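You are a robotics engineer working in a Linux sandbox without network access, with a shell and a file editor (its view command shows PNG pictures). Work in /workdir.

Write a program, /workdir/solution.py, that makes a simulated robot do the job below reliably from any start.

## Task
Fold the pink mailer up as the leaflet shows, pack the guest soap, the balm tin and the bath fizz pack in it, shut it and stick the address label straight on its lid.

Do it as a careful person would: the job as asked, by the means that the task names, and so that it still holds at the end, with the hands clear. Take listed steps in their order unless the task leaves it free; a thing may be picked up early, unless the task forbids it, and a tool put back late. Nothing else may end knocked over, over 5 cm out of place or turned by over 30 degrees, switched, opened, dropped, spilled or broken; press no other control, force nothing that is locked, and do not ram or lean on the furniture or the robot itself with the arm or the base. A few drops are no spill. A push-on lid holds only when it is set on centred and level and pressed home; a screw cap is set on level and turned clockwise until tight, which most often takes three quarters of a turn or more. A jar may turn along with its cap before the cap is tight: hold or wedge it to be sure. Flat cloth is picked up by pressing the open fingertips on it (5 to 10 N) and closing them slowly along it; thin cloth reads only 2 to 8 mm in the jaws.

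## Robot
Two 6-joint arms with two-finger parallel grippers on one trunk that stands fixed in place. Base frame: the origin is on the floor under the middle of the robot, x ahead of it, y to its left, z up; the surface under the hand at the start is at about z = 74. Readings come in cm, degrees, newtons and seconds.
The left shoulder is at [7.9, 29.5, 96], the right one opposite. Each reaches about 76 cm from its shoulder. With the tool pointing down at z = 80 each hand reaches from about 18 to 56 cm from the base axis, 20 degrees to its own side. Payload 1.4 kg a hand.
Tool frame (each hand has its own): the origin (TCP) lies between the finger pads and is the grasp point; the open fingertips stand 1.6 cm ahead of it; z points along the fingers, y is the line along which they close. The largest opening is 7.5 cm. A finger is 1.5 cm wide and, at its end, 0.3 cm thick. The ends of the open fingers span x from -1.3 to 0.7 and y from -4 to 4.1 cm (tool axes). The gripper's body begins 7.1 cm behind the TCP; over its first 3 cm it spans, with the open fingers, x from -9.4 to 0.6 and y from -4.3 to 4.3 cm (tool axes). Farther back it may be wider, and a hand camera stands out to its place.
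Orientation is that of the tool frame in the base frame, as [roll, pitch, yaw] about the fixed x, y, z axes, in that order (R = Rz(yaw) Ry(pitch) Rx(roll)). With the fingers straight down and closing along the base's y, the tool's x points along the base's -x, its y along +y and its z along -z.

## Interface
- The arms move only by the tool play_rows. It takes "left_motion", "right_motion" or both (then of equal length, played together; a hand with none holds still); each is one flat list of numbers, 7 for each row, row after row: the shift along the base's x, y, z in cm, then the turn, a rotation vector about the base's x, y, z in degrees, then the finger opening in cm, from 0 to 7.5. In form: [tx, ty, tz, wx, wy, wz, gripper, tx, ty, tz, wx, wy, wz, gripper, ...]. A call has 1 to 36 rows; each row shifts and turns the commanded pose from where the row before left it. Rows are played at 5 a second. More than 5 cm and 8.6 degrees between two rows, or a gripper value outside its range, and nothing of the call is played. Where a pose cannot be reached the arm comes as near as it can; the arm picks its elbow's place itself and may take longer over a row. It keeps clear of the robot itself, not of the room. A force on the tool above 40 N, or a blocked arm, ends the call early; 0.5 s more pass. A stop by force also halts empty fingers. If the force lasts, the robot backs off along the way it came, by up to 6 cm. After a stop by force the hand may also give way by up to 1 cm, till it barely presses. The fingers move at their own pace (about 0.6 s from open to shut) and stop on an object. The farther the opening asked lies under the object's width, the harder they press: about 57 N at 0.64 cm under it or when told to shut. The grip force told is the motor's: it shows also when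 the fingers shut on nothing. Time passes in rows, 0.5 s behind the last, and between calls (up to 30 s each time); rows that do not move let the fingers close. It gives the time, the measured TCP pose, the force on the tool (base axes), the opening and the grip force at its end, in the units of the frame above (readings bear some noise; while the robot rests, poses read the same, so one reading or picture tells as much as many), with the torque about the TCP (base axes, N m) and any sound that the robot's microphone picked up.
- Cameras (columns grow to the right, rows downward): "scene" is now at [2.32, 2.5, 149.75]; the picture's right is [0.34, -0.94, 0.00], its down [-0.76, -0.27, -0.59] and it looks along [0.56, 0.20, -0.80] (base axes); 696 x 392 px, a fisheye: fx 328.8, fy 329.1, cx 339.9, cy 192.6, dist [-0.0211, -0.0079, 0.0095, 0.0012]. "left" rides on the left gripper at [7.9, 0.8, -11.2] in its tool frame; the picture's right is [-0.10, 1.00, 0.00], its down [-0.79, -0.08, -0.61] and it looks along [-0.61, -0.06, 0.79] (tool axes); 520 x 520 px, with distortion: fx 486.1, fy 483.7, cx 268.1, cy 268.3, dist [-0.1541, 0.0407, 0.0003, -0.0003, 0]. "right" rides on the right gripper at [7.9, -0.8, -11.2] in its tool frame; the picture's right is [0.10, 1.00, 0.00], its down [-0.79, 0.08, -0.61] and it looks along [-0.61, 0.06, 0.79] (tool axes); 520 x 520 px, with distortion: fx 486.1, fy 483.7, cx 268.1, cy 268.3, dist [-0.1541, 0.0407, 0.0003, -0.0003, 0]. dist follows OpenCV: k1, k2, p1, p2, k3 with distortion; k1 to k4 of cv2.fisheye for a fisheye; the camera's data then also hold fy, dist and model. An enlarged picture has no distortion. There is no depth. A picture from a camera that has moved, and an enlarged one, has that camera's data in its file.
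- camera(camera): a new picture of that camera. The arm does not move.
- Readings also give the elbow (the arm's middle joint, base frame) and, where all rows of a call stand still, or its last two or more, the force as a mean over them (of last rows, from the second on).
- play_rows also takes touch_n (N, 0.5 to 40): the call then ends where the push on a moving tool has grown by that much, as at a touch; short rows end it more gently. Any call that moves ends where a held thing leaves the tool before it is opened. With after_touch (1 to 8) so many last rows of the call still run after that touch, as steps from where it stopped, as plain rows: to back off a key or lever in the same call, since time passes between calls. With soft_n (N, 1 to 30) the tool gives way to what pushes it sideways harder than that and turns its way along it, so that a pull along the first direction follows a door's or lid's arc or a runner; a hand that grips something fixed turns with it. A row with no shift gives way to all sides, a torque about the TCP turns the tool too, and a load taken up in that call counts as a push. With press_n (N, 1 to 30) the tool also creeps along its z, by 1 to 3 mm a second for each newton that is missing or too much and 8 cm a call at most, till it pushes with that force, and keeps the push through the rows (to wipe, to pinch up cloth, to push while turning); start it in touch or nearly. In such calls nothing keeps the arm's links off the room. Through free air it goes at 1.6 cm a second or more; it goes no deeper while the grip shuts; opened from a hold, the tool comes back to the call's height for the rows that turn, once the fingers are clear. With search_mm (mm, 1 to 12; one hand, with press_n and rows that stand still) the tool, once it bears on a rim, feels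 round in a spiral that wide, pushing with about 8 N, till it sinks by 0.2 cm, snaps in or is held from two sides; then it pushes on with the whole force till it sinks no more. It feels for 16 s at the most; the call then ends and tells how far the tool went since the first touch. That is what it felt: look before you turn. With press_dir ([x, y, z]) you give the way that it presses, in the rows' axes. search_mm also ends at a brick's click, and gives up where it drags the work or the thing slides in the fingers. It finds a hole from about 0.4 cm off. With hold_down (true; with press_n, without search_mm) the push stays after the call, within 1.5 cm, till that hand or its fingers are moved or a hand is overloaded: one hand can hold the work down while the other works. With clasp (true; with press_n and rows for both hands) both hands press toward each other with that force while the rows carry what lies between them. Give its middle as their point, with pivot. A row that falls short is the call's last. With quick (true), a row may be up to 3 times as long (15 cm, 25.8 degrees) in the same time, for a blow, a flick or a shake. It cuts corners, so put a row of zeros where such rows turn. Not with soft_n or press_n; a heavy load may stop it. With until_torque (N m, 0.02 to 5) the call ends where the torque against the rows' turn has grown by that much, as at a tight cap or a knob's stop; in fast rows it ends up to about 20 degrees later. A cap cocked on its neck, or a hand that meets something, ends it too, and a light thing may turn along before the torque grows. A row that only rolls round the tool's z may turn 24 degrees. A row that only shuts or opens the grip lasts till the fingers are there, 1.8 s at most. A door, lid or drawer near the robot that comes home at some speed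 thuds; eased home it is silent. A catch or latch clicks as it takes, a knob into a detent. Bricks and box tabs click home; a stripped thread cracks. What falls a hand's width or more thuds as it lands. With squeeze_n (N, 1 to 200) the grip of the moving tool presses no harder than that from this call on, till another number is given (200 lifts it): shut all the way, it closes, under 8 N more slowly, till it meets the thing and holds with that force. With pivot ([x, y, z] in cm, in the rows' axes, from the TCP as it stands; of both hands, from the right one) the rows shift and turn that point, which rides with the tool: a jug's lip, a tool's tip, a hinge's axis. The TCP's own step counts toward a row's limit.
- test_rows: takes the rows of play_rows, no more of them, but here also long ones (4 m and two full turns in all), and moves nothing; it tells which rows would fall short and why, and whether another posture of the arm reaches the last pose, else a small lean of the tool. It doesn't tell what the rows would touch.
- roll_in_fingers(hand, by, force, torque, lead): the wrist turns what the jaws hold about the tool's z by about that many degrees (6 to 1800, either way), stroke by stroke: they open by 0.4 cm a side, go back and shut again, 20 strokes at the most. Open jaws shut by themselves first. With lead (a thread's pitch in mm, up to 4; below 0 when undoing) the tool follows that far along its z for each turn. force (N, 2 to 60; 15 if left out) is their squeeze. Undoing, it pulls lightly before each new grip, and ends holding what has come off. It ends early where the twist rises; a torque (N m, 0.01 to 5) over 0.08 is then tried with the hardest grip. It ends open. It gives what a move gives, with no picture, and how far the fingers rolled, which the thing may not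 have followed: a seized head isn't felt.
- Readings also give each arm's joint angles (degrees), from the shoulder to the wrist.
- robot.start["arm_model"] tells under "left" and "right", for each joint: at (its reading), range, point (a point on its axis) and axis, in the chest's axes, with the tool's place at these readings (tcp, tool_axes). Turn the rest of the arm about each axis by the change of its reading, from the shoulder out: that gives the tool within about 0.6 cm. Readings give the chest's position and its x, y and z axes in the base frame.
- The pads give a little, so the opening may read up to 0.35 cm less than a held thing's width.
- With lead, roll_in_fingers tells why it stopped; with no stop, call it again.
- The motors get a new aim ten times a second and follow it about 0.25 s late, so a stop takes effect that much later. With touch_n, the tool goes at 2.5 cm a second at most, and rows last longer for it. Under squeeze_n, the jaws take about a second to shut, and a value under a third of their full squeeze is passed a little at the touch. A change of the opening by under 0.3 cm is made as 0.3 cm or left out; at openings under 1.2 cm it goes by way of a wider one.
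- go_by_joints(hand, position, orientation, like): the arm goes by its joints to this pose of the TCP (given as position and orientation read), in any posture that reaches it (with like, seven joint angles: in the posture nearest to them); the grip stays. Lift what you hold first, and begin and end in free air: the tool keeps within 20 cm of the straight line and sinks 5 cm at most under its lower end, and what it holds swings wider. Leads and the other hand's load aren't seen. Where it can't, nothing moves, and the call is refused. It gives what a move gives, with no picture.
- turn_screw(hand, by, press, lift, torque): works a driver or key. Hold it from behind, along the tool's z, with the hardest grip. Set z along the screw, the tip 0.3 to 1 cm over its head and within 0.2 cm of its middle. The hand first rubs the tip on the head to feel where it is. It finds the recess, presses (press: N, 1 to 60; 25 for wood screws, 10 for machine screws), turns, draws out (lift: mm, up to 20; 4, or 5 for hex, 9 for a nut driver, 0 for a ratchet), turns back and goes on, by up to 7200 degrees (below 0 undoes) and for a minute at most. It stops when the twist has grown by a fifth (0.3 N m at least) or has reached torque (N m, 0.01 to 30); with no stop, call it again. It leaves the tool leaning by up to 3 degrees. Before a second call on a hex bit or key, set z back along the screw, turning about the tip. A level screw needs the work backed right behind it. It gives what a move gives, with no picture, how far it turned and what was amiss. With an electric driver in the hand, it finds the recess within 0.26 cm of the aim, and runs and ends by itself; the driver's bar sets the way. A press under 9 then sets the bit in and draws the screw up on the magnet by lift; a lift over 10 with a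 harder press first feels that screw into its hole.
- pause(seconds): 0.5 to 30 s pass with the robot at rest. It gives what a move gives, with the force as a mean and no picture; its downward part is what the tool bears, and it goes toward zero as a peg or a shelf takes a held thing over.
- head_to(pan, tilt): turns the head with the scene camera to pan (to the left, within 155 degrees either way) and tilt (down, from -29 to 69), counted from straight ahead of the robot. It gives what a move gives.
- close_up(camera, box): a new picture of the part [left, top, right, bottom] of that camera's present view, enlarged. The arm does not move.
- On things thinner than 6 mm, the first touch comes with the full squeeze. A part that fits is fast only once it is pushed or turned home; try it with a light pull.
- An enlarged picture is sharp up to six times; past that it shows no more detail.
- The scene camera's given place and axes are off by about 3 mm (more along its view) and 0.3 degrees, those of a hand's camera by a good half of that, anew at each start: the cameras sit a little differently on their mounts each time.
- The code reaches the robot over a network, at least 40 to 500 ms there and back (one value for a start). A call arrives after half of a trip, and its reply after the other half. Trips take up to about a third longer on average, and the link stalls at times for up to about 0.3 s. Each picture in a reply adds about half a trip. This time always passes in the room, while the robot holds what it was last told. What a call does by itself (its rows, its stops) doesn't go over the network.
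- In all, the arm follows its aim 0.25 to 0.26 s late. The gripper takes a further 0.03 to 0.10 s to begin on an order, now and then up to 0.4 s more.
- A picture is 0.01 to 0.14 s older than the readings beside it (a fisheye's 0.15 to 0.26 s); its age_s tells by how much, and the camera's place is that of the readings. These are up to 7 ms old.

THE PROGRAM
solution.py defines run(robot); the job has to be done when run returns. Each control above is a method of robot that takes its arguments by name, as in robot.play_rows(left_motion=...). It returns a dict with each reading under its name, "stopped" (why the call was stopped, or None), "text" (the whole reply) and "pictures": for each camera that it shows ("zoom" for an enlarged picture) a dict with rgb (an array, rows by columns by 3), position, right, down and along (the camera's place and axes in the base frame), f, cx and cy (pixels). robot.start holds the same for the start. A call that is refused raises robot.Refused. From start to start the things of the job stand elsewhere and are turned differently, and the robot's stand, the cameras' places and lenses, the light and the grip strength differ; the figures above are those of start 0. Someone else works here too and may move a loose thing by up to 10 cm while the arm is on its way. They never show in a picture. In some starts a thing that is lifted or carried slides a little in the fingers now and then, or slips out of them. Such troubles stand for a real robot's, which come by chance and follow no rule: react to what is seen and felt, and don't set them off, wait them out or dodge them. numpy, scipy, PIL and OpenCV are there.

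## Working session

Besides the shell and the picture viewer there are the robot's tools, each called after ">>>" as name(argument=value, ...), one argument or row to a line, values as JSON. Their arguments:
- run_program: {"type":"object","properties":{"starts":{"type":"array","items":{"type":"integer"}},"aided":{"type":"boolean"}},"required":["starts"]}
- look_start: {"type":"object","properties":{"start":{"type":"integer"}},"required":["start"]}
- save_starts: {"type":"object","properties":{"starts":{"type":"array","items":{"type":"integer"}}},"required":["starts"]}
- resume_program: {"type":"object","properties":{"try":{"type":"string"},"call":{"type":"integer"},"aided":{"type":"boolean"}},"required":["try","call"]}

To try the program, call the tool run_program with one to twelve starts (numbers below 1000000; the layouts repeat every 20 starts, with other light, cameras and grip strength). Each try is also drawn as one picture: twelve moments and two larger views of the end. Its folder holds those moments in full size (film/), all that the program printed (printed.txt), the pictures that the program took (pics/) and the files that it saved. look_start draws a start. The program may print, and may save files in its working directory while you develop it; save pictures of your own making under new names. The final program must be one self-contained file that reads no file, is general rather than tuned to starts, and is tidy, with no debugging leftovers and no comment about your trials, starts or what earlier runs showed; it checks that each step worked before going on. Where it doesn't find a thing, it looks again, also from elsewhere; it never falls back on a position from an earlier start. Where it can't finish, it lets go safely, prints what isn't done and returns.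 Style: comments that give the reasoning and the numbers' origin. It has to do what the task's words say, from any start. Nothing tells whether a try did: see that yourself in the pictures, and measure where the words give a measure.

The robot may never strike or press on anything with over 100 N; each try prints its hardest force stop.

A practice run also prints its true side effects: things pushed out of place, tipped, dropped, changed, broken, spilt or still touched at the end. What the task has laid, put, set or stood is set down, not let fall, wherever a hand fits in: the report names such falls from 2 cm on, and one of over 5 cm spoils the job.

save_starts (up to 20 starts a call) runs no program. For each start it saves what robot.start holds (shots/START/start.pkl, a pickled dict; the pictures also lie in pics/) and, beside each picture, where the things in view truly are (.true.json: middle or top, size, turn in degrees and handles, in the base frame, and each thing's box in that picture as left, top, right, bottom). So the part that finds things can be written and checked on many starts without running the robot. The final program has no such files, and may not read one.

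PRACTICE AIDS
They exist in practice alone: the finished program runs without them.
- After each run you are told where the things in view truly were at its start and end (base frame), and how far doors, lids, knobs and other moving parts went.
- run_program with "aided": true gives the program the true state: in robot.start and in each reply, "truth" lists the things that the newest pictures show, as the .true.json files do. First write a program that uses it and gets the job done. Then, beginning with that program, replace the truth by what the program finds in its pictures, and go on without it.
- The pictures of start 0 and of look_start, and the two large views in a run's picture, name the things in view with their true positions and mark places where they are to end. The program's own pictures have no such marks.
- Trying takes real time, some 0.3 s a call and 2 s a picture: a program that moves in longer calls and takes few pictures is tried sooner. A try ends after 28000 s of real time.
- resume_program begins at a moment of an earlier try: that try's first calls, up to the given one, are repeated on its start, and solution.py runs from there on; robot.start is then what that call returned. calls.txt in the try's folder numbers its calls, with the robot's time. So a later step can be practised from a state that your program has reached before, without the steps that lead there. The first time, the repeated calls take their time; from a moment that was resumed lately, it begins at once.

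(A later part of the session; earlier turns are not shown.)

View /workdir/runs/107_start4/film.png

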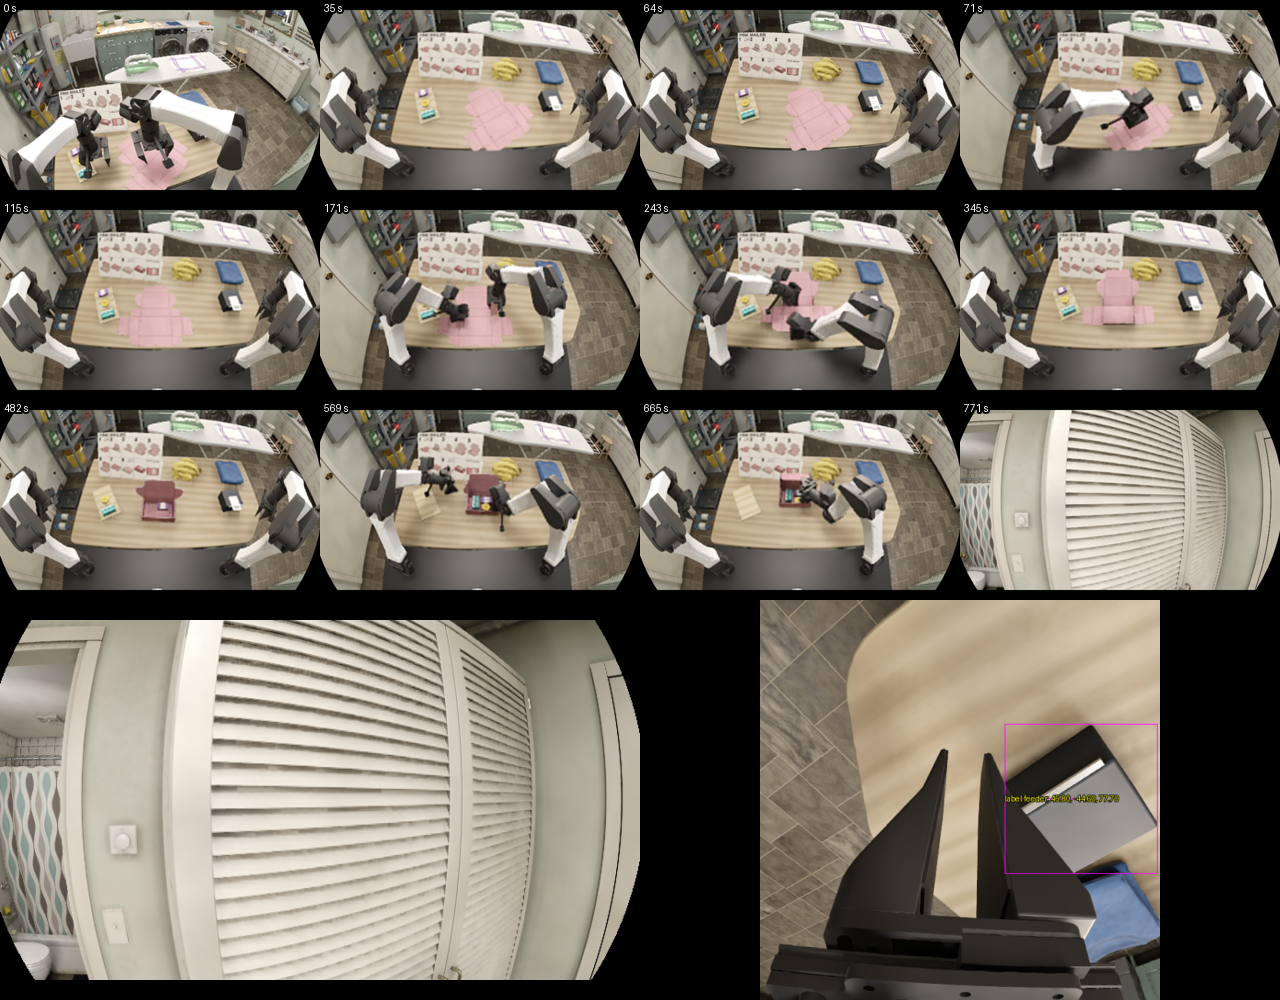

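```bash
cd /workdir && ls && wc -l dev/* && cat build.sh
```

```text
B
D
L
P
Q
S
build.sh
cal.pkl
data.py
dev
dev_bak_095
dev_bak_100
dev_bak_102
dev_bak_105
dev_bak_107
dry.py
ed.py
mkck.py
mont.py
opt.py
pics
runs
shots
solution.py
start0
terr.py
tlook.py
tthing.py
   123 dev/a_kin.py
    89 dev/b_model.py
    53 dev/b_shape.py
   266 dev/c_see.py
   357 dev/d_move.py
    80 dev/d_watch.py
   500 dev/e_job.py
    26 dev/exp.py
   279 dev/f_plan.py
    17 dev/kin0.py
    20 dev/lib.py
   199 dev/old_exp.txt
  1177 dev/probe.pkl
    48 dev/t1.py
     9 dev/t10.py
    26 dev/t2.py
    16 dev/t3.py
    30 dev/t4.py
    11 dev/t5.py
     6 dev/t6.py
    15 dev/t7.py
    19 dev/t8.py
    17 dev/t9.py
    35 dev/x1.py
   122 dev/z_dev.py
  3540 total
#!/bin/bash
# build.sh "stage stage ..." [run/ck_x.pkl]
cd /workdir
cat dev/[a-z]_*.py dev/exp.py > solution.py
echo "STAGES='$1'.replace('ALL','survey back_ears front walls set_for_packing pack_all wing:left wing:right shut label').split(); RESUME='$2'" >> solution.py
python3 -c "import solution" && [ -n "$2" ] && python3 -c "import pickle;print('resume at call',pickle.load(open('runs/$2','rb'))['ncall'])"
true
```

```bash
cd /workdir && cat dev/a_kin.py dev/b_model.py dev/b_shape.py
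```

```text
import copy
import re
from functools import partial

import numpy as np
import cv2
from scipy.spatial.transform import Rotation as Rot
from scipy.optimize import least_squares

HANDS = ("left", "right")
SIDE = {"left": 1, "right": -1}
OTHER = {"left": "right", "right": "left"}
X, Y, Z = np.eye(3)


def unit(v):
    v = np.asarray(v, float)
    return v / np.linalg.norm(v)


def rot(axis, deg):
    return cv2.Rodrigues(unit(axis) * np.radians(deg))[0]


def rotvec(R):
    """Rotation vector of R in degrees."""
    return Rot.from_matrix(R).as_rotvec(degrees=True)


def from_rotvec(w):
    return cv2.Rodrigues(np.radians(np.asarray(w, float)))[0]


def pose(R=None, p=(0, 0, 0)):
    T = np.eye(4)
    if R is not None:
        T[:3, :3] = R
    T[:3, 3] = p
    return T


def inv(T):
    return pose(T[:3, :3].T, -T[:3, :3].T @ T[:3, 3])


def apply(T, pts):
    return np.asarray(pts, float) @ T[:3, :3].T + T[:3, 3]


def about(point, axis, deg):
    R = rot(axis, deg)
    return pose(R, np.asarray(point) - R @ point)


UPPER, FORE, FORE_BEND, WRIST = 26.4, np.hypot(24.5, 6.0), np.degrees(np.arctan2(6.0, 24.5)), 7.4
TOOL_HOME = np.array([[0., 0, 1], [0, 1, 0], [-1, 0, 0]])
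TCP_FROM_WRIST = np.array([4.4, 0, 16.63])
LOW = np.array([-140., -88, 2, -88, -88, -118])
HIGH = np.array([140., 118, 175, 88, 88, 118])


def links(hand, q):
    """Frames at the shoulder, elbow, wrist pitch, wrist centre and TCP."""
    T1 = pose(rot(Z, q[0]), (6, 30 * SIDE[hand], 96)) @ pose(rot(Y, q[1]), (2, 0, 0))
    T2 = T1 @ pose(rot(Y, q[2] - 90), (0, 0, UPPER))
    T3 = T2 @ pose(rot(Y, q[3]), (24.5, 0, 6))
    T4 = T3 @ pose(rot(Z, q[4]) @ rot(X, q[5]) @ TOOL_HOME, (WRIST, 0, 0))
    return T1, T2, T3, T4, T4 @ pose(p=TCP_FROM_WRIST)


def fk(hand, q):
    return links(hand, q)[-1]


def ik(hand, T):
    """Joint angles for a TCP pose and the margin (degrees) to the nearest limit; below 0 it is out of reach."""
    R = T[:3, :3]
    w = T[:3, 3] - R @ TCP_FROM_WRIST - (6, 30 * SIDE[hand], 96)
    q1 = np.degrees(np.arctan2(w[1], w[0]))
    M = rot(Z, -q1) @ R @ TOOL_HOME.T
    pitch = np.arctan2(-M[2, 0], M[0, 0])
    if pitch < -np.pi / 2:
        pitch += 2 * np.pi
    q5 = np.degrees(np.arcsin(np.clip(M[1, 0], -1, 1)))
    q6 = np.degrees(np.arctan2(-M[1, 2], M[1, 1]))
    r, h = np.hypot(w[0], w[1]) - 2 - WRIST * np.cos(pitch), w[2] + WRIST * np.sin(pitch)
    d = np.hypot(r, h)
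    bend = np.degrees(np.arccos(np.clip((d * d - UPPER ** 2 - FORE ** 2) / (2 * UPPER * FORE), -1, 1)))
    q2 = np.degrees(np.arctan2(r, h) - np.arccos(np.clip((d * d + UPPER ** 2 - FORE ** 2) / (2 * UPPER * d), -1, 1)))
    q3 = bend + FORE_BEND
    q = np.array([q1, q2, q3, np.degrees(pitch) - q2 - q3 + 90, q5, q6])
    return q, min((q - LOW).min(), (HIGH - q).min(), 5 * (UPPER + FORE - 0.5 - d))


def read_joints(hand, reply):
    a, s = reply[hand + "_joint angles"], SIDE[hand]
    return np.array([-s * a[0], a[1], a[3], a[4], s * (a[5] - 90), -s * a[6]])


def read_pose(hand, reply):
    return pose(Rot.from_euler("xyz", reply[hand + "_orientation"], degrees=True).as_matrix(), reply[hand + "_position"])


def between(A, B):
    """The shift and the turn, in the base's axes, that lead from A to B."""
    return np.r_[B[:3, 3] - A[:3, 3], rotvec(B[:3, :3] @ A[:3, :3].T)]


def blend(A, B, t):
    return pose(from_rotvec(t * rotvec(B[:3, :3] @ A[:3, :3].T)) @ A[:3, :3], (1 - t) * A[:3, 3] + t * B[:3, 3])


def aim(heading, tilt, roll=0):
    """Tool axes: the fingers point down, leaning by tilt toward heading; at roll 0 the camera is on the near side."""
    return rot(Z, heading) @ rot(Y, -tilt) @ rot(Z, roll) @ np.diag([-1., 1, -1])


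def jacobian(hand, q, point):
    """Shift (m) of a point of the tool and the tool's turn, for each radian of each joint."""
    T1, T2, T3, T4, T = links(hand, q)
    axes = [Z, T1[:3, 1], T2[:3, 1], T3[:3, 1], T3[:3, 2], T4[:3, 2]]
    origins = [np.array([6, 30 * SIDE[hand], 96])] + [F[:3, 3] for F in (T1, T2, T3, T4, T4)]
    return np.array([np.r_[np.cross(a, apply(T, point) - o) / 100, a] for a, o in zip(axes, origins)]).T


CARD = 0.26


def _mirrored(half):
    return half + [(u, -v) for u, v in reversed(half)]


def _panels():
    notch = [(-11.05 + 1.1 * np.cos(a), 1.1 * np.sin(a)) for a in np.radians([90, 65, 40, 15])]
    ear = [(5.95, 8.48), (5.95, 13.45), (6.3, 13.8), (9.2, 13.8), (10.6, 11.4), (10.8, 8.48)]
    P = {
        "base": (None, (0, 0), None, _mirrored([(5.65, 8.83), (-5.65, 8.83)])),
        "front": ("base", (-5.65, 0), Y, _mirrored([(-5.65, 8.6), (-11.05, 8.6)] + notch)),
        "back": ("base", (5.65, 0), -Y, _mirrored([(5.65, 8.6), (11.0, 8.6)])),
        "lid": ("back", (10.96, 0), -Y, _mirrored([(10.96, 7.83), (22.1, 7.83)])),
        "tuck": ("lid", (21.96, 0), -Y, _mirrored([(21.96, 7.35), (24.9, 7.35), (25.9, 7.05), (26.65, 6.3), (26.95, 5.3)])),
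    }
    for hand, s in SIDE.items():
        def side(points, su=1):
            return [(su * u, s * v) for u, v in points]
        P[hand + " outer"] = ("base", (0, s * 8.83), s * X, side([(5.78, 8.83), (5.78, 14.24), (-5.78, 14.24), (-5.78, 8.83)]))
        P[hand + " top"] = (hand + " outer", (0, s * 14.12), s * X, side([(5.38, 14.12), (5.38, 14.82), (-5.38, 14.82), (-5.38, 14.12)]))
        P[hand + " inner"] = (hand + " top", (0, s * 14.82), s * X, side([(5.38, 14.82), (5.15, 20.02), (-5.15, 20.02), (-5.38, 14.82)]))
        P[hand + " front ear"] = ("front", (0, s * 8.48), s * X, side(ear, -1))
        P[hand + " back ear"] = ("back", (0, s * 8.48), s * X, side(ear))
        P[hand + " wing"] = ("lid", (0, s * 7.7), s * X, side(
            [(11.25, 7.7), (11.45, 8.7), (12.3, 9.85), (13.9, 11.1), (16.0, 12.2), (19.95, 12.2), (21.45, 7.7)]))
    return P


PANELS = _panels()


def panel_poses(angles):
    out = {}
    for name, (parent, pivot, axis, _) in PANELS.items():
        out[name] = pose(p=(0, 0, CARD / 2)) if parent is None else out[parent] @ about((*pivot, 0), axis, angles.get(name, 0))
    return out


def halved(image):
    return cv2.resize(image, None, fx=0.5, fy=0.5, interpolation=cv2.INTER_AREA)


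class View:
    def __init__(self, pic):
        self.rgb = np.asarray(pic["rgb"], np.float32)
        axes = np.c_[pic["right"], pic["down"], pic["along"]]
        self.T = pose(Rot.from_matrix(axes).as_matrix(), pic["position"])
        self.f, self.c = np.array([pic["f"], pic.get("fy", pic["f"])]), np.array([pic["cx"], pic["cy"]])
        self.model, self.k = pic.get("model"), pic.get("dist")

    def pixels(self, cam):
        """Pixels of points given in the camera's own frame."""
        xy = cam[..., :2] / np.maximum(cam[..., 2:], 1e-3)
        r2 = (xy ** 2).sum(-1, keepdims=True) + 1e-12
        if self.model == "fisheye":
            t = np.arctan(np.sqrt(r2))
            xy = xy * t * np.polyval([*self.k[3::-1], 1], t * t) / np.sqrt(r2)
        elif self.model:
            r2 = np.minimum(r2, 1.5)
            xy = xy * (1 + self.k[0] * r2 + self.k[1] * r2 ** 2 + self.k[4] * r2 ** 3)
        return xy * self.f + self.c

    def project(self, pts):
        return self.pixels(apply(inv(self.T), pts))

    def on_level(self, px, z):
        """Where the ray through a pixel of an enlarged picture, which has no distortion, meets the height z."""
        ray = self.T[:3, :3] @ np.r_[(px - self.c) / self.f, 1]
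        return self.T[:3, 3] + ray * (z - self.T[2, 3]) / ray[2]

    def from_above(self, x, y, z, image=None):
        return self.sample(self.project(np.stack([x, y, np.full_like(x, z)], -1)), image)

    def halved(self):
        view = copy.copy(self)
        view.rgb, view.f, view.c = halved(self.rgb), self.f / 2, self.c / 2 - 0.25
        return view

    def inside(self, px, margin=2):
        h, w = self.rgb.shape[:2]
        return (px[..., 0] >= margin) & (px[..., 0] < w - 1 - margin) & (px[..., 1] >= margin) & (px[..., 1] < h - 1 - margin)

    def sample(self, px, image=None):
        px = np.asarray(px, np.float32)
        return cv2.remap(self.rgb if image is None else image, px[..., 0], px[..., 1], cv2.INTER_LINEAR)


def block(xs, ys, zs):
    return np.array([(x, y, z) for x in xs for y in ys for z in zs], float)


def drum(a, b, radius, sides=8):
    axis = unit(np.subtract(b, a))
    spoke = radius * unit(np.cross(axis, (0.1, 0.2, 0.3)))
    return np.array([end + rot(axis, deg) @ spoke for end in np.array([a, b]) for deg in range(0, 360, 360 // sides)])


FINGER = [np.r_[block((-0.6, 0.6), (0, 0.3), [1.6]), block((-2.9, 0.6), (0, 0.7), [-0.9])],
          np.r_[block((-2.9, 0.6), (0, 0.7), [-0.9]), block((-6.3, 0.6), (0, 2.3), [-4.5])],
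          np.r_[block((-6.3, 0.6), (0, 2.3), [-4.5]), block((-10.3, 0.6), (0, 2.3), (-5.8, -8.2))]]
PALM = [block((-10.2, 0.6), (-4.4, 4.4), (-7.1, -9.3)), block((-10, -7), (-1.5, 1.5), (-9, -12)), drum((-4.4, 0, -9.3), (-4.4, 0, -19), 3.2),
        block((7.3, 10.2), (-2, 2), (-10.6, -13.8)), drum((8.5, 0, -13), (-1.5, 0, -12), 0.8)]
WRIST_PARTS = [block((4.4, 10.4), (-3, 3), (3, 9.0)), drum((0, -3.6, 0), (0, 3.6, 0), 3.6), block((0, 7.4), (-2.5, 2.5), (0, 6))]
FOREARM = [drum((4, 0, 6), (24.5, 0, 6), 3.2), block((-4, 8), (-4, 4), (-4, 9))]


def arm_parts(hand, q, width):
    """The arm as convex bodies (their corners in the base frame): the two fingertips first."""
    _, elbow, pitch, _, tcp = links(hand, q)
    fingers = [(part + (0, width / 2, 0)) * (1, s, 1) for part in FINGER for s in (1, -1)]
    return [apply(T, part) for T, parts in ((tcp, fingers + PALM), (pitch, WRIST_PARTS), (elbow, FOREARM)) for part in parts]


def _directions(n=700):
    z, turn = np.linspace(-1, 1, n), np.arange(n) * np.pi * (3 - np.sqrt(5))
    return np.r_[np.c_[np.sqrt(1 - z * z) * np.cos(turn), np.sqrt(1 - z * z) * np.sin(turn), z], np.eye(3), -np.eye(3)].T


DIRECTIONS = _directions()


class Fences:
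    """Convex bodies to keep clear of."""

    def __init__(self, bodies):
        self.low = np.array([(body @ DIRECTIONS).min(0) for body in bodies], np.float32)

    def gaps(self, bodies):
        """The gap from each of these bodies to each fence: the widest slab that fits between the two."""
        high = np.array([(body @ DIRECTIONS).max(0) for body in bodies], np.float32)
        return (self.low - high[:, None]).max(-1)


def panel_bodies(box, angles):
    return {name: apply(box @ T, [(u, v, z) for u, v in PANELS[name][3] for z in (-CARD / 2, CARD / 2)]) for name, T in panel_poses(angles).items()}


TRUNK = block((-10, 15.5), (-36, 36), (60, 85))
```

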